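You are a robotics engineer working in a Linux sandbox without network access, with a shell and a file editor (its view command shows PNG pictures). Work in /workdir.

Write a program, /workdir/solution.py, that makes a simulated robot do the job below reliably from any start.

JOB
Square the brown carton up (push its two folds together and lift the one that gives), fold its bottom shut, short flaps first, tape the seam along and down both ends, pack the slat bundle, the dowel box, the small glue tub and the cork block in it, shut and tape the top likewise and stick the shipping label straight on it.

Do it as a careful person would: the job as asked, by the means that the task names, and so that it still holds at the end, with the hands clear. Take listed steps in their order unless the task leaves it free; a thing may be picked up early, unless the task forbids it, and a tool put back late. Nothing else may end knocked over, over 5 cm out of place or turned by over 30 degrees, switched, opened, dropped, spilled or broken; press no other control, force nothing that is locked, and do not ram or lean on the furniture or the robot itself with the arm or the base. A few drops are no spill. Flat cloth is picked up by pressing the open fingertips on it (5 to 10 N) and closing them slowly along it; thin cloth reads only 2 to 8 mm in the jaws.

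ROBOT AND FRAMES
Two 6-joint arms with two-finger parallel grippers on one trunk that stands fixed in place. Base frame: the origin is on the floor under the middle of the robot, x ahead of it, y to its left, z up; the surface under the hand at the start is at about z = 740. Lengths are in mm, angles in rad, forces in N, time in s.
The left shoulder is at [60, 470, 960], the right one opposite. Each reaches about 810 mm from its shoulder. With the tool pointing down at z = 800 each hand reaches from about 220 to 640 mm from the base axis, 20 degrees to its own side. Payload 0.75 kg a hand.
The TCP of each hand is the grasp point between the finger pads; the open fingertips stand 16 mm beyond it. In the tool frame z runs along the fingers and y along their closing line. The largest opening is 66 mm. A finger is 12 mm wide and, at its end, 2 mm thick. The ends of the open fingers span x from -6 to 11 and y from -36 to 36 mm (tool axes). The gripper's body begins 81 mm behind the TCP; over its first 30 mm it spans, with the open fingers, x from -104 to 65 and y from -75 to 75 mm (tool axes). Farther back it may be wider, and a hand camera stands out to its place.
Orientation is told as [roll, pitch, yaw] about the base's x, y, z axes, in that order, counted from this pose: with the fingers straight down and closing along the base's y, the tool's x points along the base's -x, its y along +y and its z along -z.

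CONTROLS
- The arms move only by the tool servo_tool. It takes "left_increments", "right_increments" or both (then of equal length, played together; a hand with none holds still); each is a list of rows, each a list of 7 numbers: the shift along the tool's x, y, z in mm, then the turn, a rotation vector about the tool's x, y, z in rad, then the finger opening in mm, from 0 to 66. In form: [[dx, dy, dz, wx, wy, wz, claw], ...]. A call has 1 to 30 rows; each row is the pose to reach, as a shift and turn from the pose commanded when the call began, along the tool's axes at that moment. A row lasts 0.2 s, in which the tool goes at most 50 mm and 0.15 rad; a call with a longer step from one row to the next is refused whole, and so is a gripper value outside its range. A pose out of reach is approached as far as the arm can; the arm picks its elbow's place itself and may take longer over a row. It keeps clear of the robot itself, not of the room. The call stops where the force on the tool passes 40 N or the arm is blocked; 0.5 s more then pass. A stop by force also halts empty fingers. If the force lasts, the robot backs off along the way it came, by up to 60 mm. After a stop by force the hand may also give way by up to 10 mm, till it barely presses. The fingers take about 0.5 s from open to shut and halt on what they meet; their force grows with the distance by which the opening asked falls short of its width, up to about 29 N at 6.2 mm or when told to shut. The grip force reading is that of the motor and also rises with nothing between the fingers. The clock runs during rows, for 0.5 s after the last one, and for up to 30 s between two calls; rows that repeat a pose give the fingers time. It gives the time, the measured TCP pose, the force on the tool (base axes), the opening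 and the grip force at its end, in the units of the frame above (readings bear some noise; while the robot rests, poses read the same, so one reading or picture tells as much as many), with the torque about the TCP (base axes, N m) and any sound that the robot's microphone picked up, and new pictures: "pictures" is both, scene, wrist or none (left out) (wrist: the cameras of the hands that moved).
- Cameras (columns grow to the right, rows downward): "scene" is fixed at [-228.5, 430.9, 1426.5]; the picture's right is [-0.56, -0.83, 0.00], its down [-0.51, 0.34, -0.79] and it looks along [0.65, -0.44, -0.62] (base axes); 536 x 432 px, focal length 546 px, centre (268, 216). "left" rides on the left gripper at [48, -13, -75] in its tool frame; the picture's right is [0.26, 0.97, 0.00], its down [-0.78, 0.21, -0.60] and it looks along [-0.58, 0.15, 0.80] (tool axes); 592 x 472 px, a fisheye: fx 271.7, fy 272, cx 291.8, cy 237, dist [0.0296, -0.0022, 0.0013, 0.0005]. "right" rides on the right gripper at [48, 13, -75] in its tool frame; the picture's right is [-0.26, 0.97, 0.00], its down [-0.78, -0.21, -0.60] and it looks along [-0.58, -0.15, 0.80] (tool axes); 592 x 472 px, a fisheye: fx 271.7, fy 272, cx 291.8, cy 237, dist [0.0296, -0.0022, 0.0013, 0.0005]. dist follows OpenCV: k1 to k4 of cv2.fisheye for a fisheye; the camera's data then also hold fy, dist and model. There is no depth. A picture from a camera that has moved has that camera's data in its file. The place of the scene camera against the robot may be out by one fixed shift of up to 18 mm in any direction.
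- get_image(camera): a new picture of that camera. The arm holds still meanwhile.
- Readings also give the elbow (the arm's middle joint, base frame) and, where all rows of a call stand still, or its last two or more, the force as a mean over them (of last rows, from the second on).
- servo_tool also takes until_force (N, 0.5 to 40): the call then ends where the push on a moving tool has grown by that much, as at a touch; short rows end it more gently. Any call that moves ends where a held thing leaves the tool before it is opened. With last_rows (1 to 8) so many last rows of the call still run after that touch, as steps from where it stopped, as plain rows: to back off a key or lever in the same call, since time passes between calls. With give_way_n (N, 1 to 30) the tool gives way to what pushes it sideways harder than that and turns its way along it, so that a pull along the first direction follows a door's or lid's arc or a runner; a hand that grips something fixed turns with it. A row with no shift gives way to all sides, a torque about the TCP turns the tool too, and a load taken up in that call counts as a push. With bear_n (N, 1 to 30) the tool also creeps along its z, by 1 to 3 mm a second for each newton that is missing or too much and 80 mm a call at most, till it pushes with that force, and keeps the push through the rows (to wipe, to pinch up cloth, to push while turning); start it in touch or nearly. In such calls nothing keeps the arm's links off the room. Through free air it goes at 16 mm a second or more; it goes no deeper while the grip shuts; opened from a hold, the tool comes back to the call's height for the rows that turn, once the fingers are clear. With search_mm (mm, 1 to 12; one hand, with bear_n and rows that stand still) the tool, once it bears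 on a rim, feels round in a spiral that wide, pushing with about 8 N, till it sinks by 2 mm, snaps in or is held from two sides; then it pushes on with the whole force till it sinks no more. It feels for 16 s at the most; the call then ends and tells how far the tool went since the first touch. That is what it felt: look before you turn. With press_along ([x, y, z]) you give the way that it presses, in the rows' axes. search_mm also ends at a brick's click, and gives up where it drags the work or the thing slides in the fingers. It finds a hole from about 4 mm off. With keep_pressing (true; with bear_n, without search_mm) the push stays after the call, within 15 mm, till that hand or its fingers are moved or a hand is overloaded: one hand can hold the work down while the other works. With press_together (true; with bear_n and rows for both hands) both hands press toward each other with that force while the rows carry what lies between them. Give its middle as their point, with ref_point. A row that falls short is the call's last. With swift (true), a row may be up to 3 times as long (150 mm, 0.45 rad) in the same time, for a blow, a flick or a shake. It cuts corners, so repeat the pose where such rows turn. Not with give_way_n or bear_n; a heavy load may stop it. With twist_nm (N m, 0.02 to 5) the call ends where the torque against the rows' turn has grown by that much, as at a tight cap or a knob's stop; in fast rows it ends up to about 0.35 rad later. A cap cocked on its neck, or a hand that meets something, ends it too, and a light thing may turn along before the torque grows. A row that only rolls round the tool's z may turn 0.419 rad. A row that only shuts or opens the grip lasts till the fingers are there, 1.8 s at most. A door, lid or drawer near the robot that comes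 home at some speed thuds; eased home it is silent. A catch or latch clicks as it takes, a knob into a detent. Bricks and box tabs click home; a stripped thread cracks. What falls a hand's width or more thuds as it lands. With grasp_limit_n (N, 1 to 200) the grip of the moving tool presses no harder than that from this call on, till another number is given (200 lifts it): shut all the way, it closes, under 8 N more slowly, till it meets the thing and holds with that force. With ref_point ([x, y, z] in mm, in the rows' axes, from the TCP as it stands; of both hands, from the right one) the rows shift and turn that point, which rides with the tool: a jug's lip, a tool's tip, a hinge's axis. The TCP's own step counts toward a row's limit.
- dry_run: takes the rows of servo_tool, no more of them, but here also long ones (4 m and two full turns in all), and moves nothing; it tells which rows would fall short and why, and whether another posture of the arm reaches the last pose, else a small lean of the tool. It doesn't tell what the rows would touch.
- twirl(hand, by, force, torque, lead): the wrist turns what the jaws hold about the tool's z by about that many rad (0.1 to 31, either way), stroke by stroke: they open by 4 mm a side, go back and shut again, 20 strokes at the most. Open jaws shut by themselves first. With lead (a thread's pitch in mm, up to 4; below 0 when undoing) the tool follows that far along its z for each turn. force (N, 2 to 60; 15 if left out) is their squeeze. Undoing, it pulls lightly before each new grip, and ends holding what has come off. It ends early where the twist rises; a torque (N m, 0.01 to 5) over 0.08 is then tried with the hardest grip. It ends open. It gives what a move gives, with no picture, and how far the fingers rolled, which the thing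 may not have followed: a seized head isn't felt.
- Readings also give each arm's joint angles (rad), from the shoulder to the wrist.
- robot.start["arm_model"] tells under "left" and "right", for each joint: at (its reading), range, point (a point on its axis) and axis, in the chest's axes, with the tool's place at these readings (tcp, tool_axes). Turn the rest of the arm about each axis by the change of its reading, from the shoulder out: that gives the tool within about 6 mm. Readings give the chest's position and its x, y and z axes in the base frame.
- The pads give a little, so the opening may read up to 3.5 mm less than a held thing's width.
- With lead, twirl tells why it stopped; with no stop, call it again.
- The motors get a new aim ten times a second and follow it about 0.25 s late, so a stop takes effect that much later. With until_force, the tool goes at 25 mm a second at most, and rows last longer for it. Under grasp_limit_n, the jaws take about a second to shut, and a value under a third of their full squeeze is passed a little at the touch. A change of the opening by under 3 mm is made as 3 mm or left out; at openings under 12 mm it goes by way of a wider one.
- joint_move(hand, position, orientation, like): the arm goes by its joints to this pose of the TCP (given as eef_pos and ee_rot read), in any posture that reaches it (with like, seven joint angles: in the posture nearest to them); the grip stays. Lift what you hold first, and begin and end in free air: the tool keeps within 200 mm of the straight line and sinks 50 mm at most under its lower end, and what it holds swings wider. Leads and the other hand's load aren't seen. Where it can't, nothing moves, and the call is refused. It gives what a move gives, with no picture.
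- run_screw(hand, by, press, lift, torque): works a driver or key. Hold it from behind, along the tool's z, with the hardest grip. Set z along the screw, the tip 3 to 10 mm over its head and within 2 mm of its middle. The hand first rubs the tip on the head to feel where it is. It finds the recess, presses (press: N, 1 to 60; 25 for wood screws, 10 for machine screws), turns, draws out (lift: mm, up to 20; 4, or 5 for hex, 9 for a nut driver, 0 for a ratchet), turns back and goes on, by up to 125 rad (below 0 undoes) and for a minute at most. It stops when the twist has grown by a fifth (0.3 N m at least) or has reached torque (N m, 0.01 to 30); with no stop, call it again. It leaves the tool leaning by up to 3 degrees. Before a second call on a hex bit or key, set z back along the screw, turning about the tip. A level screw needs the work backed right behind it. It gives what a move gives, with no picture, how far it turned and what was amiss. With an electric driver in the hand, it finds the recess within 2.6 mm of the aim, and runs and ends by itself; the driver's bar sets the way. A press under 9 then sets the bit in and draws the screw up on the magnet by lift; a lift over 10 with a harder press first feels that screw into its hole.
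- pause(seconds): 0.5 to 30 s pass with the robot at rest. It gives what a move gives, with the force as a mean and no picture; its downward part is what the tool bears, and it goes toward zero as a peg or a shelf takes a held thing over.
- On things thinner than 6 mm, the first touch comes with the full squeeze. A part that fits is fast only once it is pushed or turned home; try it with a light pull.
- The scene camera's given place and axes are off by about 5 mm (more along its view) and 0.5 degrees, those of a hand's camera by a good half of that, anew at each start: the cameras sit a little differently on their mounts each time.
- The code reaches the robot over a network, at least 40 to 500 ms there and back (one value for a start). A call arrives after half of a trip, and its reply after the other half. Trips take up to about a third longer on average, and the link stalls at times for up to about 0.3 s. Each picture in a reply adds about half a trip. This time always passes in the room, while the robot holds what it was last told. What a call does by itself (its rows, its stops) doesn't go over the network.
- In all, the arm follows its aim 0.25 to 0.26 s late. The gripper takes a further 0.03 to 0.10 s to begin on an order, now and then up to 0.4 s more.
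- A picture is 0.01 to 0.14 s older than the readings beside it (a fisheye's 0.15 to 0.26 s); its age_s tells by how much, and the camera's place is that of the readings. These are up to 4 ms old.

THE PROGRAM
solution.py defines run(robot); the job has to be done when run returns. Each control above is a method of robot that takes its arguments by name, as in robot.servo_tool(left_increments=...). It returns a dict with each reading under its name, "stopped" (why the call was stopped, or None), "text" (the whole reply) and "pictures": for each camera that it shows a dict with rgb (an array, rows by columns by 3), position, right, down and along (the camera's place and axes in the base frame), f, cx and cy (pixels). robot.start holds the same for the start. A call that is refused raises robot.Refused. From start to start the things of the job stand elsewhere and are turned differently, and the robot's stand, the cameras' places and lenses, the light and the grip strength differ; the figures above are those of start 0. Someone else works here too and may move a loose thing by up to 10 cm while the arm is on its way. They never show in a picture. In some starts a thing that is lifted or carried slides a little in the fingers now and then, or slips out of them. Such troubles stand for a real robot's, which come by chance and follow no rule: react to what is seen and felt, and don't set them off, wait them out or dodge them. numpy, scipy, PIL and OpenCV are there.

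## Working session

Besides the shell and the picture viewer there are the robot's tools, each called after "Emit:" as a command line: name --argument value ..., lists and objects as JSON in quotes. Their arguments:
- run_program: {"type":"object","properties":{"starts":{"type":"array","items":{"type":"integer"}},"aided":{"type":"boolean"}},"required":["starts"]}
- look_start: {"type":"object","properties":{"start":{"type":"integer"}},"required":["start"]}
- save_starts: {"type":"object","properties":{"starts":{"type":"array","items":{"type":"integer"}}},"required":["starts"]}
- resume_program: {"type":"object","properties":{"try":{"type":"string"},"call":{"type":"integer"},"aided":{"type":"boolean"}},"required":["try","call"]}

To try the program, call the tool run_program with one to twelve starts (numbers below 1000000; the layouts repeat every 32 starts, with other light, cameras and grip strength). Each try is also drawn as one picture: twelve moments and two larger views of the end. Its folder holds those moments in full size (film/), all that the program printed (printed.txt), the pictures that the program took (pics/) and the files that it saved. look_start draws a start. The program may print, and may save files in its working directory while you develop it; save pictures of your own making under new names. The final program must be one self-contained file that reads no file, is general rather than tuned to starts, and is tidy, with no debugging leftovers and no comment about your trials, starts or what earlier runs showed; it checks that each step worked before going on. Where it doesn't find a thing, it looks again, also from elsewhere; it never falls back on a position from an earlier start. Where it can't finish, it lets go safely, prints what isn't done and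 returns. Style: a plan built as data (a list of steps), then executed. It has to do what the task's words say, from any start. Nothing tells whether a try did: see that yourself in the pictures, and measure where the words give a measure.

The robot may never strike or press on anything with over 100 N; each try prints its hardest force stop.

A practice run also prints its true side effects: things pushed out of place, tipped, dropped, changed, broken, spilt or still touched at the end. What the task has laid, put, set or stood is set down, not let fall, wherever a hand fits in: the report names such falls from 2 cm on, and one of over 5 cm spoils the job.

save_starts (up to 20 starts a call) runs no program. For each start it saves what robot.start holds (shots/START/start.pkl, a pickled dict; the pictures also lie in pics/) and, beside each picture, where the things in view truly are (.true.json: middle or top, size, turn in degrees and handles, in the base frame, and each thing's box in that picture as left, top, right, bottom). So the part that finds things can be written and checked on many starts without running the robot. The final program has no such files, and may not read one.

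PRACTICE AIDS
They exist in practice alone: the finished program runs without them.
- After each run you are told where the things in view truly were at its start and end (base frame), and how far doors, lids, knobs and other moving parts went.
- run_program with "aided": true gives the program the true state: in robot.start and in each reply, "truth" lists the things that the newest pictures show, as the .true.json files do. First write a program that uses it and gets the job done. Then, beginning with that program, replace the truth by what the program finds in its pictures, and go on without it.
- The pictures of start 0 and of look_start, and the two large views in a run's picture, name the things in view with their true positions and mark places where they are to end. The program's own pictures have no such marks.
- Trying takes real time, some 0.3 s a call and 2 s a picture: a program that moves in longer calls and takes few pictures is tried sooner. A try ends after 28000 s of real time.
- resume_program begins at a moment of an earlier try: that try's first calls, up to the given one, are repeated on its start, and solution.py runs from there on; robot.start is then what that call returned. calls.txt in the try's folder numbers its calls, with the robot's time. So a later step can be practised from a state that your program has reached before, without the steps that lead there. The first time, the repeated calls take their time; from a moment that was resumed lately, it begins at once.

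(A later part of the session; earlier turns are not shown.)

```bash
cd /workdir; cat src/c_view.py src/d_plan.py src/e_things.py
```

```text
# ---------------------------------------------------------------- cameras

def camera_pose(picture):
    R = np.c_[picture["right"], picture["down"], picture["along"]]
    return pose(picture["position"], from_rotvec(rotvec(R)))


class View:
    """A picture together with its camera's lens and pose."""

    def __init__(self, picture, T, arm=None, reading=None):
        self.rgb, self.T, self.arm = np.asarray(picture["rgb"], np.uint8), T, arm
        self.focal = vec(picture["f"], picture.get("fy", picture["f"]))
        self.centre = vec(picture["cx"], picture["cy"]) - 0.5
        self.fisheye = np.r_[picture["dist"][::-1], 1] if picture.get("model") == "fisheye" else None
        self.reading, self.joints = reading, arm and arm.joints
        self.robot_balls = self.shades = self.colours = None

    @property
    def eye(self):
        return self.T[:3, 3]

    def project(self, P):
        q = (np.asarray(P, float) - self.eye) @ self.T[:3, :3]
        if self.fisheye is None:
            scale = 1 / np.maximum(q[..., 2], 1e-3)
        else:
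            r = norm(q[..., :2]) + 1e-9
            angle = np.arctan2(r, q[..., 2])
            scale = angle * np.polyval(self.fisheye, angle ** 2) / r
        return self.centre + self.focal * q[..., :2] * scale[..., None]

    def frames(self, P):
        uv = self.project(P)
        return (uv > 3).all(-1) & (uv + 4 < self.rgb.shape[1::-1]).all(-1) & (norm(uv - self.centre) < 1.15 * self.focal[0])

    def past_robot(self, P):
        """By how much the lines of sight to these points miss the robot and what it holds."""
        centres, radii, sight = self.robot_balls[:, :3] - self.eye, self.robot_balls[:, 3], P - self.eye
        nearest = np.clip(sight @ centres.T / norm(sight)[:, None] ** 2, 0, 1)[..., None] * sight[:, None]
        return (norm(nearest - centres) - radii)[:, norm(centres) > radii + 15].min(1)

    def own_rays(self, uv):
        xy = (np.asarray(uv, float) - self.centre) / self.focal
        r = norm(xy)[..., None] + 1e-9
        angle = np.arctan(r)
        if self.fisheye is not None:
            for _ in range(8):
                angle = r / np.polyval(self.fisheye, angle ** 2)
        return np.concatenate([xy / r * np.sin(angle), np.cos(angle)], -1)

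    def rays(self, uv):
        return self.own_rays(uv) @ self.T[:3, :3].T

    def on_plane(self, uv, z):
        v = self.rays(uv)
        return self.eye + v * ((z - self.eye[2]) / v[..., 2])[..., None]

    def features(self):
        """Rays (camera axes) and descriptors of corners away from the dark robot."""
        dark = (cv2.GaussianBlur(self.rgb, (0, 0), 1).max(2) < 70).astype(np.uint8)
        dark = cv2.dilate(cv2.morphologyEx(dark, cv2.MORPH_OPEN, np.ones((7, 7))), np.ones((13, 13)))
        sift = cv2.SIFT_create(nfeatures=900, contrastThreshold=0.015)
        spots, codes = sift.detectAndCompute(cv2.cvtColor(self.rgb, cv2.COLOR_RGB2GRAY), 1 - dark)
        fine = [i for i, spot in enumerate(spots) if spot.size < 9]
        if len(fine) < 2:
            return np.eye(3), np.zeros((3, 128))
        uv = np.array([spots[i].pt for i in fine]) - 0.25
        return self.own_rays(uv), np.sqrt(codes[fine] / codes[fine].sum(1, keepdims=True))


def match_views(views):
    """Pairs of rays that see the same corner, with the numbers of their views."""
    features = [view.features() for view in views]
    pairs = []
    for i, (rays_i, codes_i) in enumerate(features):
        for j, (rays_j, codes_j) in enumerate(features[:i]):
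            likeness = codes_i @ codes_j.T
            best = likeness.argmax(1)
            second, first = np.partition(likeness, -2, axis=1)[:, -2:].T
            mutual = likeness.argmax(0)[best] == np.arange(len(best))
            good = mutual & (1 - first < 0.5 * (1 - second)) & (first > 0.93)
            pairs += [(i, j, *a, *b) for a, b in zip(rays_i[good], rays_j[best[good]])]
    pairs = np.reshape(pairs, (-1, 8))
    return pairs[:, 0].astype(int), pairs[:, 1].astype(int), pairs[:, 2:5], pairs[:, 5:]


def calibrate(robot, views):
    """Finds joint offsets and camera mounts that make the views agree; gives the count of matches."""
    first, second, rays_a, rays_b = match_views(views)
    spread = np.r_[np.tile([1, 1, 1, 3, 2, 3, 2, 2, 4, 0.25, 0.25, 0.25], 2), 12, 12, 12, 0.5, 0.5, 0.5]

    def place(view, x):
        if view.arm is None:
            return robot.scene_pose @ nudge(x[24:])
        y = x[:12] if view.arm is robot.left else x[12:24]
        return view.arm.corrected(view.reading, view.joints, np.radians(y[:6])) @ nudge(y[6:])

    def misses(x):
        T = np.array([place(view, x) for view in views])
        a = np.einsum("nij,nj->ni", T[first, :3, :3], rays_a)
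        b = np.einsum("nij,nj->ni", T[second, :3, :3], rays_b)
        base = T[first, :3, 3] - T[second, :3, 3]
        na, nb = np.cross(base, a), np.cross(base, b)
        return 272 * (na * b).sum(1) / np.sqrt((na ** 2 + nb ** 2).sum(1) + 1)

    x = np.zeros(len(spread))
    for scale in (20, 10, 5, 3, 2, 1.2, 0.8, 0.6, 0.5, 0.5, 0.5, 0.5):
        miss = misses(x)
        J = np.array([misses(x + 0.01 * e) - miss for e in np.eye(len(x))]).T / 0.01
        JW = J.T / (scale ** 2 + miss ** 2) / 4
        x -= np.linalg.solve(JW @ J + np.diag(spread ** -2.0), JW @ miss + x / spread ** 2)
    agreed = abs(misses(x)) < 0.8
    for view, T in [(view, place(view, x)) for view in views]:
        view.T = T
    robot.scene_pose = robot.scene_pose @ nudge(x[24:])
    for arm, y in zip(robot.arms, (x[:12], x[12:24])):
        arm.q = arm.q - arm.offset + np.radians(y[:6])
        arm.offset, arm.mount_error, arm.aim, arm.sent = np.radians(y[:6]), nudge(y[6:]), arm.fk(arm.q), arm.q
    seen = np.bincount(np.r_[first[agreed], second[agreed]], minlength=len(views))
    return min(sum(n for n, view in zip(seen, views) if view.arm is arm) for arm in robot.arms)



# ---------------------------------------------------------------- planning

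HOME = vec(0.15, -0.26, 2.0, 0, 1.2, 0.14)
TABLE = 740.0
PLATFORM = (shift(0, 0, 735), vec(370, 1400, 200))
TABLE_TOP = (shift(700, 0, TABLE - 50), vec(1050, 2400, 100))


class Solids:
    """A set of boxes, each given as the pose of its middle and its size."""

    def __init__(self, boxes):
        self.T = np.reshape([inv(T) for T, _ in boxes], (-1, 4, 4))
        self.half = np.reshape([size for _, size in boxes], (-1, 1, 3)) / 2

    def local(self, points):
        return points @ self.T[:, :3, :3].transpose(0, 2, 1) + self.T[:, None, :3, 3]

    def distance(self, balls):
        """The least distance from the balls to the boxes."""
        out = abs(self.local(balls[:, :3])) - self.half
        return (norm(np.maximum(out, 0)) + np.minimum(out.max(2), 0) - balls[:, 3]).min(initial=np.inf)

    def hide(self, points, eye):
        """Which points lie behind a box, as seen from the eye."""
        start = self.local(points)
        way = self.local(eye[None]) - start + 1e-9
        enter, leave = ((side * np.sign(way) * (self.half - 0.1) - start) / way for side in (-1, 1))
        return (np.maximum(enter.max(2), 0) < np.minimum(leave.min(2), 1)).any(0)


class Scene(Solids):
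    """All that an arm keeps clear of. At work its fingers may touch the table and the carton, but no other thing."""

    def __init__(self, work, others):
        super().__init__([PLATFORM, TABLE_TOP, *work, *others])
        self.others = Solids(others)

    def clearance(self, balls):
        return min(self.others.distance(balls[:len(FINGER_BALLS)]), self.distance(balls[len(FINGER_BALLS):]))


def placed(T, balls):
    return np.c_[apply(T, balls[:, :3]), balls[:, 3]]


def ball_distance(a, b):
    return (norm(a[:, None, :3] - b[:, :3]) - a[:, None, 3] - b[:, 3]).min()


HAND_BALLS = np.array([(x, y, z, 12) for x, z in ((-15, -93), (15, -93), (-20, -112), (20, -112))
                       for y in (-64, -42, -20, 0, 20, 42, 64)]
                      + [(x, y, z, 21) for x, z in ((-77, -112), (-92, -117)) for y in (-7, 7)]
                      + [(-48, 0, -126, 20), (52, 9, -78, 15), (52, -9, -78, 15), (40, 0, -96, 18)]
                      + [(0, 0, z, 34) for z in (-125, -160, -200)], float)
FINGER = [*((5 + 0.13 * d, 1 + 0.185 * d, TIP - d, 1 + 0.185 * min(d, 70)) for d in (3, 9, 17, 27, 40, 56, 78)),
          (14, 31, -79, 12)]
FINGER_BALLS = np.concatenate([vec(*FINGER) * (x, y, 1, 1) for x in (-1, 1) for y in (-1, 1)])


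def hand_balls(T, opening):
    """Balls that fill the hand, those of the fingers first."""
    return placed(T, np.r_[FINGER_BALLS + np.outer(np.sign(FINGER_BALLS[:, 1]), (0, opening / 2, 0, 0)), HAND_BALLS])


def arm_balls(arm, q, opening):
    T, points, _ = arm.chain(q)
    links = np.r_[np.linspace(points[4], points[2], 8)[1:], np.linspace(points[2], points[1], 6)[1:4]]
    return np.r_[hand_balls(T, opening), np.c_[links, [34] * 5 + [42] * 5]]


def loaded_balls(arm, q, opening):
    return np.r_[arm_balls(arm, q, opening), placed(arm.fk(q), arm.cargo)]


def ease(arm, q):
    """How far a posture is from joint limits and singularities, on the scale of a clearance in mm."""
    return min(120 * arm.slack(q) - 4, 60 * abs(q[4]) - 8, 50 * q[2] - 8)


def continued(arm, q, T, depth=3):
    """The posture that a straight move from q to the pose ends in, if there is one."""
    ends = [end for end in arm.postures(T) if end[4] * q[4] > 0 and ease(arm, end) > 0]
    if not ends or abs(ends[0] - q).max() < 0.7:
        return ends[0] if ends else None
    halfway = continued(arm, q, blend(arm.fk(q), T, 0.5), depth - 1) if depth else None
    return None if halfway is None else continued(arm, halfway, T, depth - 1)


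def rate(arm, path, scenes):
    """The best margin with which the arm can follow these waypoints, and its postures on the way."""
    best = (-np.inf, None)
    for q in arm.postures(path[0][0]):
        qs = [q]
        while len(qs) < len(path) and qs[-1] is not None:
            qs.append(continued(arm, qs[-1], path[len(qs)][0]))
        if qs[-1] is not None:
            margins = [(ease(arm, q), scene.clearance(arm_balls(arm, q, waypoint[1])))
                       for q, waypoint, scene in zip(qs, path, itertools.cycle(scenes))]
            best = max(best, (np.min(margins) + 0.02 * np.min(margins, 0).sum(), qs), key=lambda b: b[0])
    return best


def choose(options, scenes, beside=None, enough=20.0):
    """Picks one of its paths for each arm; earlier paths win if their margin is enough.

    Gives the margin and {arm: (number of the path, postures)}. An arm that stays where it is may be named as beside.
    """
    ranked = []
    for arm, paths in options.items():
        rated = [rate(arm, path, scenes) for path in paths]
        rated = [(min(m, enough) - 2 * i / len(paths), i, qs) for i, (m, qs) in enumerate(rated) if qs]
        ranked.append([(m, i, qs, [loaded_balls(arm, q, w[1]) for q, w in zip(qs, paths[i])])
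                       for m, i, qs in sorted(rated, key=lambda r: -r[0])[:12]])
    best = (-np.inf, None)
    for combination in sorted(itertools.product(*ranked), key=lambda c: sorted(-r[0] for r in c)[::-1]):
        margin, tracks = min(r[0] for r in combination), [r[3] for r in combination]
        if margin <= best[0]:
            break
        if beside:
            tracks.append([loaded_balls(beside, beside.q, beside.width)])
        if len(tracks) > 1:
            margin = min(margin, min(map(ball_distance, *padded(tracks))) - 8)
        if margin > best[0]:
            best = (margin, {arm: r[1:3] for arm, r in zip(options, combination)})
    return best


def legs(a, b):
    """The postures from a to b; where the wrist flips over, its middle joint moves alone."""
    if a[4] * b[4] > 0:
        return [a, b]
    straight = a + (b - a) * a[4] / (a[4] - b[4])
    return [a, *(straight + np.copysign(0.3, end[4]) * np.eye(6)[4] for end in (a, b)), b]


def route(robot, arm, goal, scene, attempt):
    """Postures by way of which the arm and its cargo get to the goal without touching anything."""
    other = robot.other(arm)
    others = loaded_balls(other, other.q, other.width)

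    def clearance(q):
        balls = loaded_balls(arm, q, arm.width)
        return min(scene.distance(balls), ball_distance(balls, others) - 8)

    ends = [(q, clearance(q) - 1) for q in (arm.q, goal)]

    def free(a, b):
        stops = legs(a, b)
        steps = np.concatenate([np.linspace(p, q, int(abs(q - p).max() / 0.04) + 2) for p, q in zip(stops, stops[1:])])
        return all(clearance(q) > min(20, *(c + 15 * abs(q - end).max() for end, c in ends))
                   for q in (*steps[3::6], *steps))

    def length(via):
        return abs(np.diff([arm.q, *via, goal], axis=0) * (2, 2, 2, 1, 1, 0.5)).max(1).sum()

    def stopover(t, size):
        q = arm.q + (goal - arm.q) * t + size * dice.normal((0, -0.3, -0.1, 0, 0, 0), 0.3)
        q[4] = np.copysign(max(abs(q[4]), 0.35), goal[4] if goal[4] * arm.q[4] > 0 else q[4])
        return np.clip(q, arm.limits[:, 0] + 0.2, arm.limits[:, 1] - 0.2)

    if attempt == 0 and free(arm.q, goal):
        return [goal]
    dice = np.random.default_rng(attempt)
    detours = [[stopover(t, size) for t in ts]
               for size in dice.uniform(0.2, 1.8, 250) + 0.2 * attempt for ts in ([dice.uniform(size=6)], [0, 1])]
    for via in sorted(detours, key=length):
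        if all(map(free, [arm.q, *via], [*via, goal])):
            return [*via, goal]
    return None


def travel(robot, arm, goal, scene):
    """Takes the arm through free air to a posture."""
    if arm.push.any():
        robot.go(arm, 0 * Z)
    postures = next(filter(None, (route(robot, arm, goal, scene, attempt) for attempt in range(4))), None)
    require(postures, f"the {arm.name} arm finds no free way")
    for posture in postures:
        for q in legs(arm.q, posture)[1:]:
            if q[4] * arm.q[4] < 0:
                robot.flip(arm, q)
            else:
                robot.swing({arm: [q]})


# ---------------------------------------------------------------- things

LENGTH, WIDTH, HEIGHT, FLAP, BOARD = 220.0, 150.0, 91.0, 75.0, 3.5
CORNERS = np.array(list(itertools.product((-0.5, 0.5), repeat=3)))
ROLLER = vec(141.5, -51, 0)
GUN_HOLD = pose((-44, -17, 3), axes(vec(1, 0, -1), y=-Y))
GUN_BALLS = np.array([(35 + 32 * cosd(a), 8 + 32 * sind(a), 0, 32) for a in range(0, 360, 60)]
                     + [(138, -48, 0, 26), (120, -25, 0, 28), (85, -25, 0, 36)])
LABEL_BALLS = np.array([(0, 20, -20, 50.0)])
SIZES = dict(slat=vec(140, 46, 30), dowel=vec(85, 52, 34), tub=vec(55, 55, 34), cork=vec(90, 50, 28))
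SHAPES = dict(gun=[((35, 8, 0), (112, 76, 58)), ((35, 8, 0), (76, 112, 58)), ((112, -34, 0), (88, 62, 58)),
                   ((-86, -17, -7), (135, 22, 42)), ((-20, -9, -25), (36, 62, 8))],
              feeder=[((0, 14, -37), (120, 146, 76))], label=[((0, 0, 0), (76, 114, 0))],
              leaflet=[((97 + 19 * i, 0, 29 + 67 * i), (194 - 38 * i, 420, 67)) for i in range(4)])
WEIGHTS = dict(slat=0.1, dowel=0.08, tub=0.08, cork=0.04, gun=0.42, label=0.002)
GRIP_WIDTHS = dict(slat=45, dowel=51, tub=54, cork=49, gun=21)
SQUEEZES = dict(slat=25, dowel=10, tub=10, cork=10, gun=200)


def boxes_of(name, T):
    """The boxes that a thing at this pose fills."""
    return [(T @ shift(*middle), vec(*size)) for middle, size in SHAPES.get(name) or [((0, 0, 0), SIZES[name])]]


def box_balls(size):
    """Balls that roughly fill a box."""
    radius = size.min() / 2
    rows = [np.linspace(radius - side / 2, side / 2 - radius, int(side / radius)) for side in size]
    return np.array([(*p, radius + 2) for p in itertools.product(*rows)])


def balls_of(name, T):
    return np.concatenate([placed(middle, box_balls(np.maximum(size, 30))) for middle, size in boxes_of(name, T)])


class Carton:
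    """The carton's middle (x along its length, z toward the end being worked on) and the angles of its creases."""

    def __init__(self, T, corner=2.0, flaps=np.zeros(8)):
        self.T, self.corner, self.flaps = T, corner, np.array(flaps, float)

    def changed(self, **state):
        return Carton(**{**vars(self), **state})

    def folded(self, far, back=0, front=0, nearer=None):
        """The same carton with its upper flaps at these angles; the short ones are the far and the nearer one."""
        return self.changed(flaps=np.r_[back, far, front, nearer or far, self.flaps[4:]])

    @property
    def shut(self):
        return self.flaps[[0, 2]].min() > 75

    @property
    def trapped(self):
        """Whether a long flap leans over the short ones far enough to keep them down."""
        return self.flaps[[0, 2]].max() > 26

    def holds(self, T, height):
        """Whether a pose is between the walls and at most this high above their middle."""
        return (abs(apply(inv(self.T), T[:3, 3])) < (LENGTH / 2, WIDTH / 2, height)).all()

    def turned_over(self):
        """The same carton, told from its other end."""
        return Carton(self.T @ turn(X, 180), 180 - self.corner, self.flaps[[6, 5, 4, 7, 2, 1, 0, 3]])

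    def turned_round(self):
        """The same carton, told with its x axis the other way."""
        return Carton(self.T @ turn(Z, 180), self.corner, self.flaps[[2, 3, 0, 1, 6, 7, 4, 5]])

    def walls(self):
        """For each wall the middle of its inner face, with y pointing outward, and its length."""
        along, across = LENGTH / 2 * X, WIDTH / 2 * vec(cosd(self.corner), sind(self.corner), 0)
        corners = [along + across, along - across, -along - across, -along + across]
        return [(self.T @ pose((a + b) / 2, axes(Z, x=b - a)), norm(b - a))
                for a, b in zip(np.roll(corners, 1, 0), corners)]

    def hinge(self, i):
        """The middle of an upper flap's crease, with the axes of its wall."""
        return self.walls()[i][0] @ shift(0, BOARD / 2, HEIGHT / 2 - BOARD * (i % 2))

    def hull(self):
        """The upright box around the carton."""
        frame = planar(0, 0, heading(self.T[:3, 0]))
        corners = np.concatenate([apply(inv(frame) @ T, CORNERS * size) for T, size in self.boxes()])
        return frame @ shift((corners.min(0) + corners.max(0)) / 2), np.ptp(corners, axis=0)

    def boxes(self):
        """The four walls, the four upper flaps and the four lower flaps."""
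        walls, flaps = [], ([], [])
        for i, (T, length) in enumerate(self.walls()):
            middle, height = T @ shift(0, BOARD / 2, 0), HEIGHT - 2 * BOARD * (i % 2)
            walls.append((middle, vec(length, BOARD, height)))
            for end, up in enumerate((1, -1)):
                hinge = middle @ pose(Z * up * height / 2, rot(X, up * self.flaps[4 * end + i]))
                flaps[end].append((hinge @ shift(0, 0, up * FLAP / 2), vec(length - 6, BOARD, FLAP)))
        return walls + flaps[0] + flaps[1]
```

```bash
cd /workdir; cat src/f_moves.py src/h_state.py
```

```text
# ---------------------------------------------------------------- hand poses

PACK_LEAN = 25
FOLD_STYLES = list(itertools.product((0, 12, -12, 24, -24), (0, 180)))


def attitude(tilt=0.0, lean=0.0, roll=0.0):
    """A hand from above, tilted toward +y, and leaning toward its camera so that the pads' edges lead."""
    return rot(X, -tilt) @ rot(Z, roll) @ DOWN @ rot(Y, -lean)


def finger_at(p, R, side, opening, edge=0.0):
    """The tool pose that puts the tip of the finger on that side at p."""
    return pose(p, R) @ shift(-edge, -np.sign(R[:, 1] @ side) * opening / 2, -TIP)


def on_flap(carton, i, angle, radius, along, R, opening, off=0.0):
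    """The waypoint at which the outer fingertip holds a flap at this angle against its crease."""
    hinge, face = carton.hinge(i), rot(X, angle)
    edge = np.interp(face[:, 1] @ R[:, 0], (-0.1, 0.1), (9, -6))
    T = hinge @ finger_at(face @ (along, BOARD / 2 + off, radius), R, Y, opening, edge)
    force = 0.0 if off else (450, 300)[i % 2] / radius * np.clip((angle - carton.flaps[i]) / 25, 0, 1)
    return T, opening, -force * hinge[:3, :3] @ face[:, 1]


def raised(waypoint, height):
    return (shift(0, 0, height) @ waypoint[0], *waypoint[1:])


def backed(waypoint, distance):
    return waypoint[0] @ shift(0, 0, -distance), waypoint[1], 0 * Z


def watch_paths(arm, target, distance, side):
    """Tool poses from which the hand's camera sees the target from about this side, clear of the fingers."""
    paths = []
    for aside, slope, roll in itertools.product((0, 30, -30, 60, -60), (55, 42, 70), (0, 180, 90, -90)):
        out = rot(Z, heading(side) + aside) @ rot(Y, -slope) @ X
        R = axes(-out, x=-Z) @ rot(Z, roll) @ rot(Y, 12)
        paths.append([(pose(target + distance * out, R) @ shift(-arm.mount[:3, 3]), 66.0)])
    return paths


def lying(ground, corner):
    """The carton on its front wall, whose middle is at the ground pose, with its bottom toward the robot."""
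    middle = (0, -WIDTH / 2 * cosd(corner), BOARD + WIDTH / 2 * sind(corner))
    return Carton(ground @ pose(middle, axes(-X, y=Z)), corner)


def ground_of(carton):
    return planar(*carton.walls()[2][0][:2, 3], heading(carton.T[:3, 0]) + 90, TABLE)


def swivelled(ground, share=1.0):
    """The ground pose, turned about the left fold if the right arm would be too soft in pushing on the other one."""
    askew = heading(ground[:, 0])
    return ground @ turn(Z, -share * askew * (askew > 10), LENGTH / 2 * Y)


def arc_force(angle):
    """The forces inward and downward that raise the right fold and keep the fingertip in its groove."""
    down, moment = np.interp(angle, (12, 32, 58, 95), (2, 6, 9, 10)), np.interp(angle, (12, 32, 95), (200, 400, 550))
    return ((down * cosd(angle) + moment / WIDTH) / sind(angle), down) if angle < 100 else (0, 5)


def on_low_fold(ground, angle, style, off=0.0, up=0.0):
    """The waypoint at which closed fingers bar the way of the left fold: on the table until the wall is steep."""
    inward, down = arc_force(angle)
    height, weight = (1, 6) if angle < 50 else (8, 0)
    tip = (0, LENGTH / 2 + 2 + height / 4 + off, height + up)
    T = ground @ tip_at(tip, attitude(np.interp(angle, (55, 88), (32, 45)), *style))
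    return T, 0.0, (off == 0) * (-(inward + 0.3 * down) * ground[:3, 1] - weight * Z)


def on_high_fold(ground, angle, style, off=0.0, up=0.0):
    """The waypoint at which the pad of the outer finger bears on the lying carton's right fold."""
    inward, down = arc_force(angle)
    fold = (0, -LENGTH / 2 - 2 - WIDTH * cosd(angle) - off, 4 + WIDTH * sind(angle) + up)
    T = ground @ finger_at(fold, attitude(-np.interp(angle, (0, 100), (15, 40)), *style), -Y, 66)
    return T, 66.0, (off == 0) * (inward * ground[:3, 1] - down * Z)


def swivel_paths(grounds):
    """For the left and the right hand, ways to take the flat carton through these ground poses."""
    stops = [(grounds[0], 45), *((ground, 0) for ground in grounds), (grounds[-1], 45)]
    return [[[on_fold(ground, 2, style, 8, up) for ground, up in stops] for style in FOLD_STYLES]
            for on_fold in (on_low_fold, on_high_fold)]


def squaring_paths(stages):
    """For the left and the right hand, ways to take the lying carton through these ground poses and corner angles."""
    lows, highs = [], []
    barred, end = [stage for stage in stages[1:] if stage[1] < 100], stages[-1][0]
    for style in FOLD_STYLES:
        lows.append([on_low_fold(*stages[0], style, 8, up) for up in (45, 0)]
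                    + [on_low_fold(*stage, style) for stage in barred]
                    + [on_low_fold(*barred[-1], style, *away) for away in ((45, 18), (100, 55), (170, 90))])
        highs.append([on_high_fold(*stages[0], style, 8, up) for up in (45, 0)]
                     + [on_high_fold(*stage, style) for stage in (*stages[1:], (end, 120), (end, 104))]
                     + [on_high_fold(end, angle, style, 0.1, up) for angle, up in ((104, 0), (95, 2), (88, 20), (84, 70))])
    return lows, highs


def short_flap_paths(carton, i, angles):
    paths = []
    for spin, roll in itertools.product((0, 20, -20), (0, 180)):
        def at(angle, off=0.0):
            tilt, normal = np.interp(angle, (0, 45), (22, 28)), rot(X, angle)[:, 1]
            R = rot(normal, np.interp(angle, (0, 60), (spin, 0))) @ attitude(tilt, 7, roll)
            return on_flap(carton, i, angle, 58, 0, R, 28.0, off)

        paths.append([raised(at(angles[0], 9), 25), at(angles[0], 8), *map(at, angles)])
    return paths


def lever_paths(carton, i):
    """Astride a long flap, one fingertip folds the near short flap down; then the hand tips the long flap over it.

    The last six waypoints lead away again. Where the short flap follows the fingertip up, the hand stays tilted
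    meanwhile, since an upright finger would jam between the two flaps.
    """
    paths, side, rest, overhang = [], 1 - i, carton.flaps[3], FLAP * sind(np.clip(carton.flaps[i] - 3, 0, 15))
    tilts = (42, 32, 15, 0, 0, 0) if i == 0 else (46, 46, 46, 46, 30, 0)
    for leans in ((30, 44), (38, 44)) if i == 0 else ((30, 30), (22, 22), (36, 38)):
        def at(angle, inward, tilt, opening, off=0.0):
            radial, normal = vec(sind(angle), 0, cosd(angle)), vec(-cosd(angle), 0, sind(angle))
            tip = vec(-LENGTH / 2 - 2, -inward, -BOARD) + 36 * radial + (2 + off) * normal
            force = 0.0 if off else 8 * np.clip((angle - rest) / 25, 0, 1)
            R = attitude(-tilt, np.interp(tilt, (0, 44), leans), 90 * i)
            return carton.hinge(i) @ finger_at(tip * (side, 1, 1), R, -Y, opening, 9), opening, -force * Z

        paths.append([raised(at(rest, 22 + overhang, 0, 44.0, 6), height) for height in (80, 40)]
                     + [at(rest, 12, 0, 26.0, 8), *(at(angle, 12, 0, 26.0) for angle in np.linspace(rest, 94, 4)),
                        at(94, 11, 10, 16.0), at(94, 9, 25, 12.0), at(94, 8, 44 + i, 12.0)]
                     + [at(*stage, 1) for stage in zip((92, 84, 72), (8, 11, 18), tilts, (26.0, 40.0, 50.0))]
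                     + [raised(at(rest, 30, tilt, 50.0, 8), height) for tilt, height in zip(tilts[3:], (0, 30, 80))])
    return paths


def front_flap_paths(carton, angles):
    """Ways to fold the front flap right opposite the other hand, so that the carton does not turn."""
    return [[raised(on_flap(carton, 2, angles[0], 54, 66, R, 0.0, 14), height) for height in (20, 0)]
            + [on_flap(carton, 2, angle, 54 - aside, 66 - aside, R, 0.0)
               for angle, aside in zip(angles, np.interp(angles, (50, 90), (0, 18)))]
            for R in (attitude(10, 48, -60), attitude(25, 45, -60), attitude(10, 55, -80), attitude(10, 42, -45))]


def back_flap_paths(carton, angles):
    """Ways to fold the back flap that end with a fingertip on either side of the seam."""
    paths = []
    for first, last in itertools.product((0, 20, -20, 35, -35), (0, -20)):
        def at(angle, off=0.0):
            spin, tilt = np.interp(angle, (20, 80), (first, last)), np.interp(angle, (0, 45, 90), (22, 30, 22))
            return on_flap(carton, 0, angle, 60, -70, rot(rot(X, angle)[:, 1], spin) @ attitude(tilt), 30.0, off=off)

        hold = carton.T @ tip_at((-74, 0, HEIGHT / 2 + 5), attitude(0, 30))
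        paths.append([raised(at(angles[0], 12), 30), at(angles[0], 10), *map(at, angles),
                      (hold, 32.0, -9 * Z), (hold, 32.0, -18 * Z)])
    return paths


def pin_paths(carton):
    """Ways for closed fingers to pin the shut carton to the table, beside the tape's track."""
    return [[(carton.T @ finger_at((-15, 60, HEIGHT / 2 + height), rot(Z, side) @ attitude(0, 44), Y, 0, 9),
              0.0, -force * Z) for height, force in ((30, 0), (2, 0), (2, 16))] for side in (-90, -70, -110, -50)]


def gun_paths(T):
    holds = [T @ turn(Z, yaw, GUN_HOLD[:3, 3]) @ GUN_HOLD for yaw in (0, 4, -4, 8, -8, 12, -12)]
    return [[(shift(0, 0, height) @ hold, 44.0) for height in (110, 30, 0)] for hold in holds]


def roller_at(carton, grip, x, z, tilt, push_x=0.0, push_z=0.0):
    """The waypoint that puts the roller at this place in the seam's plane and undoes half of the gun's droop."""
    R = axes(-Y, x=vec(sind(tilt), 0, -cosd(tilt))) @ blend(GUN_HOLD, inv(grip), 0.5)[:3, :3]
    return carton.T @ pose((x, 0, z), R) @ shift(-apply(grip, ROLLER)), 0.0, carton.T[:3, :3] @ (push_x, 0, push_z)


def pinch_paths(cartons, bend):
    """Ways to carry the carton through these poses by one of its long flaps, which at first is bent outward."""
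    paths = []
    for spin, i, side in itertools.product((0, 20, -20, 35, -35, 45, -45), (0, 2), (1, -1)):
        hold = pose((0.6 * spin, 0, FLAP - 20), rot(Y, spin) @ axes(-Z, y=side * Y))
        flaps = [carton.hinge(i) @ turn(X, carton.flaps[i]) for carton in cartons]
        poses = [T @ hold for T in (flaps[0] @ turn(X, -bend, hold[:3, 3]), *flaps[1:])]
        paths.append([(poses[0] @ shift(0, 0, -58), 32.0), *((T, 0.0) for T in poses),
                      (poses[-1] @ shift(0, 0, -70), 32.0)])
    return paths


def squeeze_path(cartons, side, opening, slant, roll=None):
    """Fingertips on a long wall while the carton turns over. They grip only when square to it: then they roll along."""
    path = []
    for n, carton in enumerate(cartons):
        stage, out = min(n, len(cartons) - 1 - n), side * carton.T[:3, 1]
        way = slant[0] * Z + slant[1] * np.cross(out, Z)
        if roll is None:
            R = axes(-out - way, x=Z)
        else:
            R = axes(-out - way * (stage < 2), x=carton.T[:3, 2]) @ rot(Z, roll)
        tip = apply(carton.T, -30 * Z) + out * (WIDTH / 2 + BOARD + 1) + (16 * out + 25 * Z) * (stage == 0)
        path.append((tip_at(tip - R[:, 0] * 9 * (roll is None), R), opening, -13.0 * (stage > 0) * out))
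    return path


def shove_paths(cartons):
    """Ways for both fingertips to push the shut carton through these poses by its front wall."""
    return [[(carton.T @ tip_at((0, -WIDTH / 2 - off, up), rot(Y, spin) @ attitude(-tilt, 0, roll)), 66.0)
             for carton, off, up in zip(cartons, (30, 30, 11, 11), (80, 0, 0, 0))]
            for spin, tilt, roll in itertools.product((0, 25, -25), (20, 32), (90, -90))]


def top_hold(name, lean, offset=0.0):
    """The tool pose, in an item's axes, that holds it by its sides."""
    return tip_at((offset, 0, SIZES[name][2] / 2 - 15), attitude(0, lean))


def grasp_paths(name, T, lean, askew, offset=0.0):
    """Ways down to an item; the hand may come so many degrees askew, since the item then turns into the grip."""
    paths = []
    skews = itertools.product((0, 8, -8, 16, -16, 23, -23), (0, 10, -10))
    skews = sorted((skew for skew in skews if norm(skew) <= askew), key=norm)
    for (tilt, yaw), side in itertools.product(skews, range(0, 360, 30 if name == "tub" else 180)):
        hold = T @ turn(Z, side) @ pose((offset, 0, 0), rot(Z, yaw) @ rot(X, tilt)) @ top_hold(name, lean)
        paths.append([(shift(0, 0, height) @ hold, 66.0) for height in (75, 28, 0)])
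    return paths


def stow_path(carton, name, column, row, below, offset):
    """The way into the carton: a long item enters end first, and the hand's rail tilts clear of the short flap."""
    path = []
    for height in (175 - below, 130, 100, 80, 55, 25, 0):
        pitch = np.interp(height, (50, 100), (0, 30)) * (name == "slat")
        inward = 0.25 * pitch or np.interp(height + below, (70, 150), (0, row))
        rest = BOARD * 1.5 - HEIGHT / 2 + below + SIZES[name][2] / 2
        spot = carton.T @ shift(column, inward - row, rest + 5 + height) @ turn(Y, -column / 5.5) @ turn(Z, -90)
        path.append((spot @ top_hold(name, PACK_LEAN - pitch, offset), 0.0))
    return path


def label_holds():
    """Tool poses, in the label's axes, that pinch the end that overhangs the feeder's bar."""
    return [tip_at((-26 * sind(side), -42 - 11.5 * sind(side) ** 2, 0), rot(Z, -side) @ rot(X, -slope) @ axes(Y, y=up * Z))
            @ shift(-2.5, 0, 0)
            for slope in (15, 25, 33) for side in (0, 30, -30, 55, -55, 80, -80, -95) for up in (1, -1)]


def label_paths(T, holds):
    """Ways in to the label's end from the side and then straight up with it."""
    return [[(shift(-40 * unit((T @ hold)[:3, 2] * (1, 1, 0))) @ T @ hold, 26.0), (T @ hold, 26.0),
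             (shift(0, 0, 90) @ T @ hold, 0.0)] for hold in holds]


def press_paths(T, spots):
    """Ways to press both fingertips on each of these spots of the label."""
    return [[(T @ tip_at((x, y, height), R) @ shift(-6, 0, 0), 22.0, -force * Z)
             for x, y in spots for height, force in ((14, 0), (1, 0), (1, 14), (1, 14), (1, 0), (14, 0))]
            for R in (attitude(0, lean, roll) for lean in (8, 30, 45) for roll in (0, 180, -45, 135, -90, 90, 45, -135))]


# ---------------------------------------------------------------- what is known

RESTING = vec(12, 12, 2, 0.2, 0.2, 7)
ALOFT = vec(10, 10, 10, 4, 4, 6)
STOWED = vec(8, 8, 4, 3, 3, 6)
IN_HAND = vec(6, 1.5, 6, 2, 6, 2)
SEEN, SURE = 0.28, 0.36


def upright(T, height):
    return planar(*T[:2, 3], heading(T[:, 0]), height)


class Job:
    """The robot, and where the carton and the other things were last seen."""

    def __init__(self, link):
        self.robot = Robot(link)
        self.carton, self.mishaps, self.views = None, [], []
        self.things, self.homes = {}, {}
        self.held, self.first_grips, self.ways_back = {}, {}, {}
        self.tints, self.ground, self.edge, self.bare = {}, None, None, None

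    def find_all(self, views):
        """Finds the table's colour, height and extent, and the things on it; tells whether all were seen."""
        grid = ground_grid(*TABLE_AREA, 10).reshape(-1, 3)
        bare = (abs(grid - (480, 0, TABLE)) < (170, 600, 1)).all(1)
        for arm in (*self.robot.arms, None):
            own = [view for view in views if view.arm is arm]
            if arm is None:
                bare &= colour_map([view for view in views if view.arm], grid, "table") > 0.8
            self.tints[arm] = table_tint(own, grid[bare])
            for view in own:
                classify(view, self.tints[view.arm])
        found = {}
        for name in ("leaflet", "carton", "gun", "feeder", *SIZES):
            _, share, found[name] = best(fit_thing(views, name, T, RESTING + 6 * np.eye(6)[2])
                                         for T in search(views, LOOKS[name]))
            print('  F', name, round(share, 2), end='')  #dev
            if share < SEEN:
                return False
        self.robot.level(np.median([TABLE + LOOKS[name][0] - T[2, 3] for name, T in found.items()]) * Z)
        found = {name: upright(T, TABLE + LOOKS[name][0]) for name, T in found.items()}
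        for name in ("carton", "leaflet"):
            found[name] = found[name] @ turn(Z, 180 * (found[name][0, 0] < 0), LOOKS[name][1][0][1])
        self.carton, self.things = lying(found.pop("carton"), 2), found
        corners = np.concatenate([apply(T, CORNERS * size) for T, size in self.boxes()])
        self.ground, self.edge = cv2.convexHull(np.float32(corners[:, :2])), near_edge(views)
        print(' edge', self.edge, end='')  #dev
        report_all(self, views)  #dev
        return True

    def boxes(self, without=None):
        return [box for name, T in self.things.items() if name != without for box in boxes_of(name, T)]

    def scene(self, carton=None, without=None):
        work = boxes_of(without, self.things[without]) if without in self.things else []
        return Scene((carton or self.carton).boxes() + work, self.boxes(without))

    def look(self, arm=None, balls=loaded_balls):
        view = self.robot.look(arm)
        view.robot_balls = np.concatenate([balls(one, one.joints + one.offset, one.width) for one in self.robot.arms])
        return view

    def glance(self, *arms, balls=loaded_balls):
        """Pictures from these hands and from the scene camera; balls tells what may be in their way."""
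        return [classify(self.look(arm, balls), self.tints[arm]) for arm in (None, *arms)]

    def observe(self, *expected, spread=RESTING, corner=4, flaps=0):
        """Finds the carton near one of these states, of which the first is the likeliest.

        Corner and flaps tell by how many degrees these angles are in doubt.
        """
        views = self.views = self.glance(*self.robot.arms)
        screens = self.boxes()
        spread, expected = np.r_[spread, corner, np.ones(4) + flaps], expected or [self.carton]

        def match(carton, T):
            score, share, found = fit_carton(views, carton.changed(T=T), spread, screens)
            return score + 15 * (carton is expected[0]), share, found

        fits = [match(carton, carton.T) for carton in expected]
        for carton in expected if best(fits)[1] < 0.5 else ():
            T, size = carton.hull()
            looks = T[2, 3] - TABLE, [(CARD, (0, 0, level * size[2]), size * (1, 1, 0)) for level in (-0.4, 0, 0.4)]
            fits += [match(carton, moved @ inv(T) @ carton.T)
                     for moved in search(views, looks, T, np.arange(-35, 36, 7), screens)]
        _, share, carton = best(fits)
        report_carton(self, views, expected, best(fits))  #dev
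        require(share > SURE, "the carton is not where it should be")
        self.carton = carton.folded(90, 90, 90) if carton.shut else carton
        return self.carton

    def spot(self, name, views, anywhere=False):
        """Looks for a thing near its last place; tells whether the views show it."""
        near, screens = self.things[name], [self.carton.hull(), *self.boxes(name)]
        turns = np.zeros(1) if name == "tub" else np.arange(-82.5, 91, 7.5)
        guesses = search(views, LOOKS[name], None if anywhere else near, turns, screens)
        guesses = [upright(near, TABLE + LOOKS[name][0]), *guesses]
        score, share, T = best(fit_thing(views, name, T, RESTING, screens) for T in guesses)
        report_thing(self, name, score, share, T)  #dev
        found = share > (SEEN if gap(T, guesses[0])[0] < 8 else SURE)
        if found:
            self.things[name] = T
        return found

    def hold(self, arm, name, grip):
        """Notes that the hand holds a thing at this pose in the tool's axes."""
        balls = box_balls(SIZES[name]) if name in SIZES else dict(gun=GUN_BALLS, label=LABEL_BALLS)[name]
        self.things.pop(name, None)
        self.held[arm], arm.load, arm.cargo = (name, grip), (WEIGHTS[name], grip[:3, 3]), placed(grip, balls)

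    def take(self, arm, name, grip, way_back):
        """Notes that the hand has gripped a thing, and by which path it would put it back."""
        self.hold(arm, name, grip)
        self.first_grips[arm], self.ways_back[arm] = grip, way_back

    def see_grip(self, arm):
        """Sees how the held thing has slid and turned between the pads, and gives its pose in the tool's axes."""
        (name, grip), views = self.held[arm], self.glance(arm, balls=arm_balls)
        score, share, T = fit_thing(views, name, arm.now @ grip, IN_HAND, self.carton.boxes())
        report_grip(self, arm, score, share, T)  #dev
        if share > SURE:
            slid = inv(arm.now @ grip) @ T
            self.hold(arm, name, grip @ pose(slid[:3, 3] * (X + Z), from_rotvec(rotvec(slid) * Y)))
        return self.held[arm][1]

    def let_go(self, arm, waypoint):
        name, grip = self.held.pop(arm)
        arm.load, arm.cargo = (0.0, 0 * Z), arm.cargo[:0]
        if name != "label":
            self.things[name] = arm.aim @ grip
        self.robot.go(arm, waypoint, hold=3)
        return name
```

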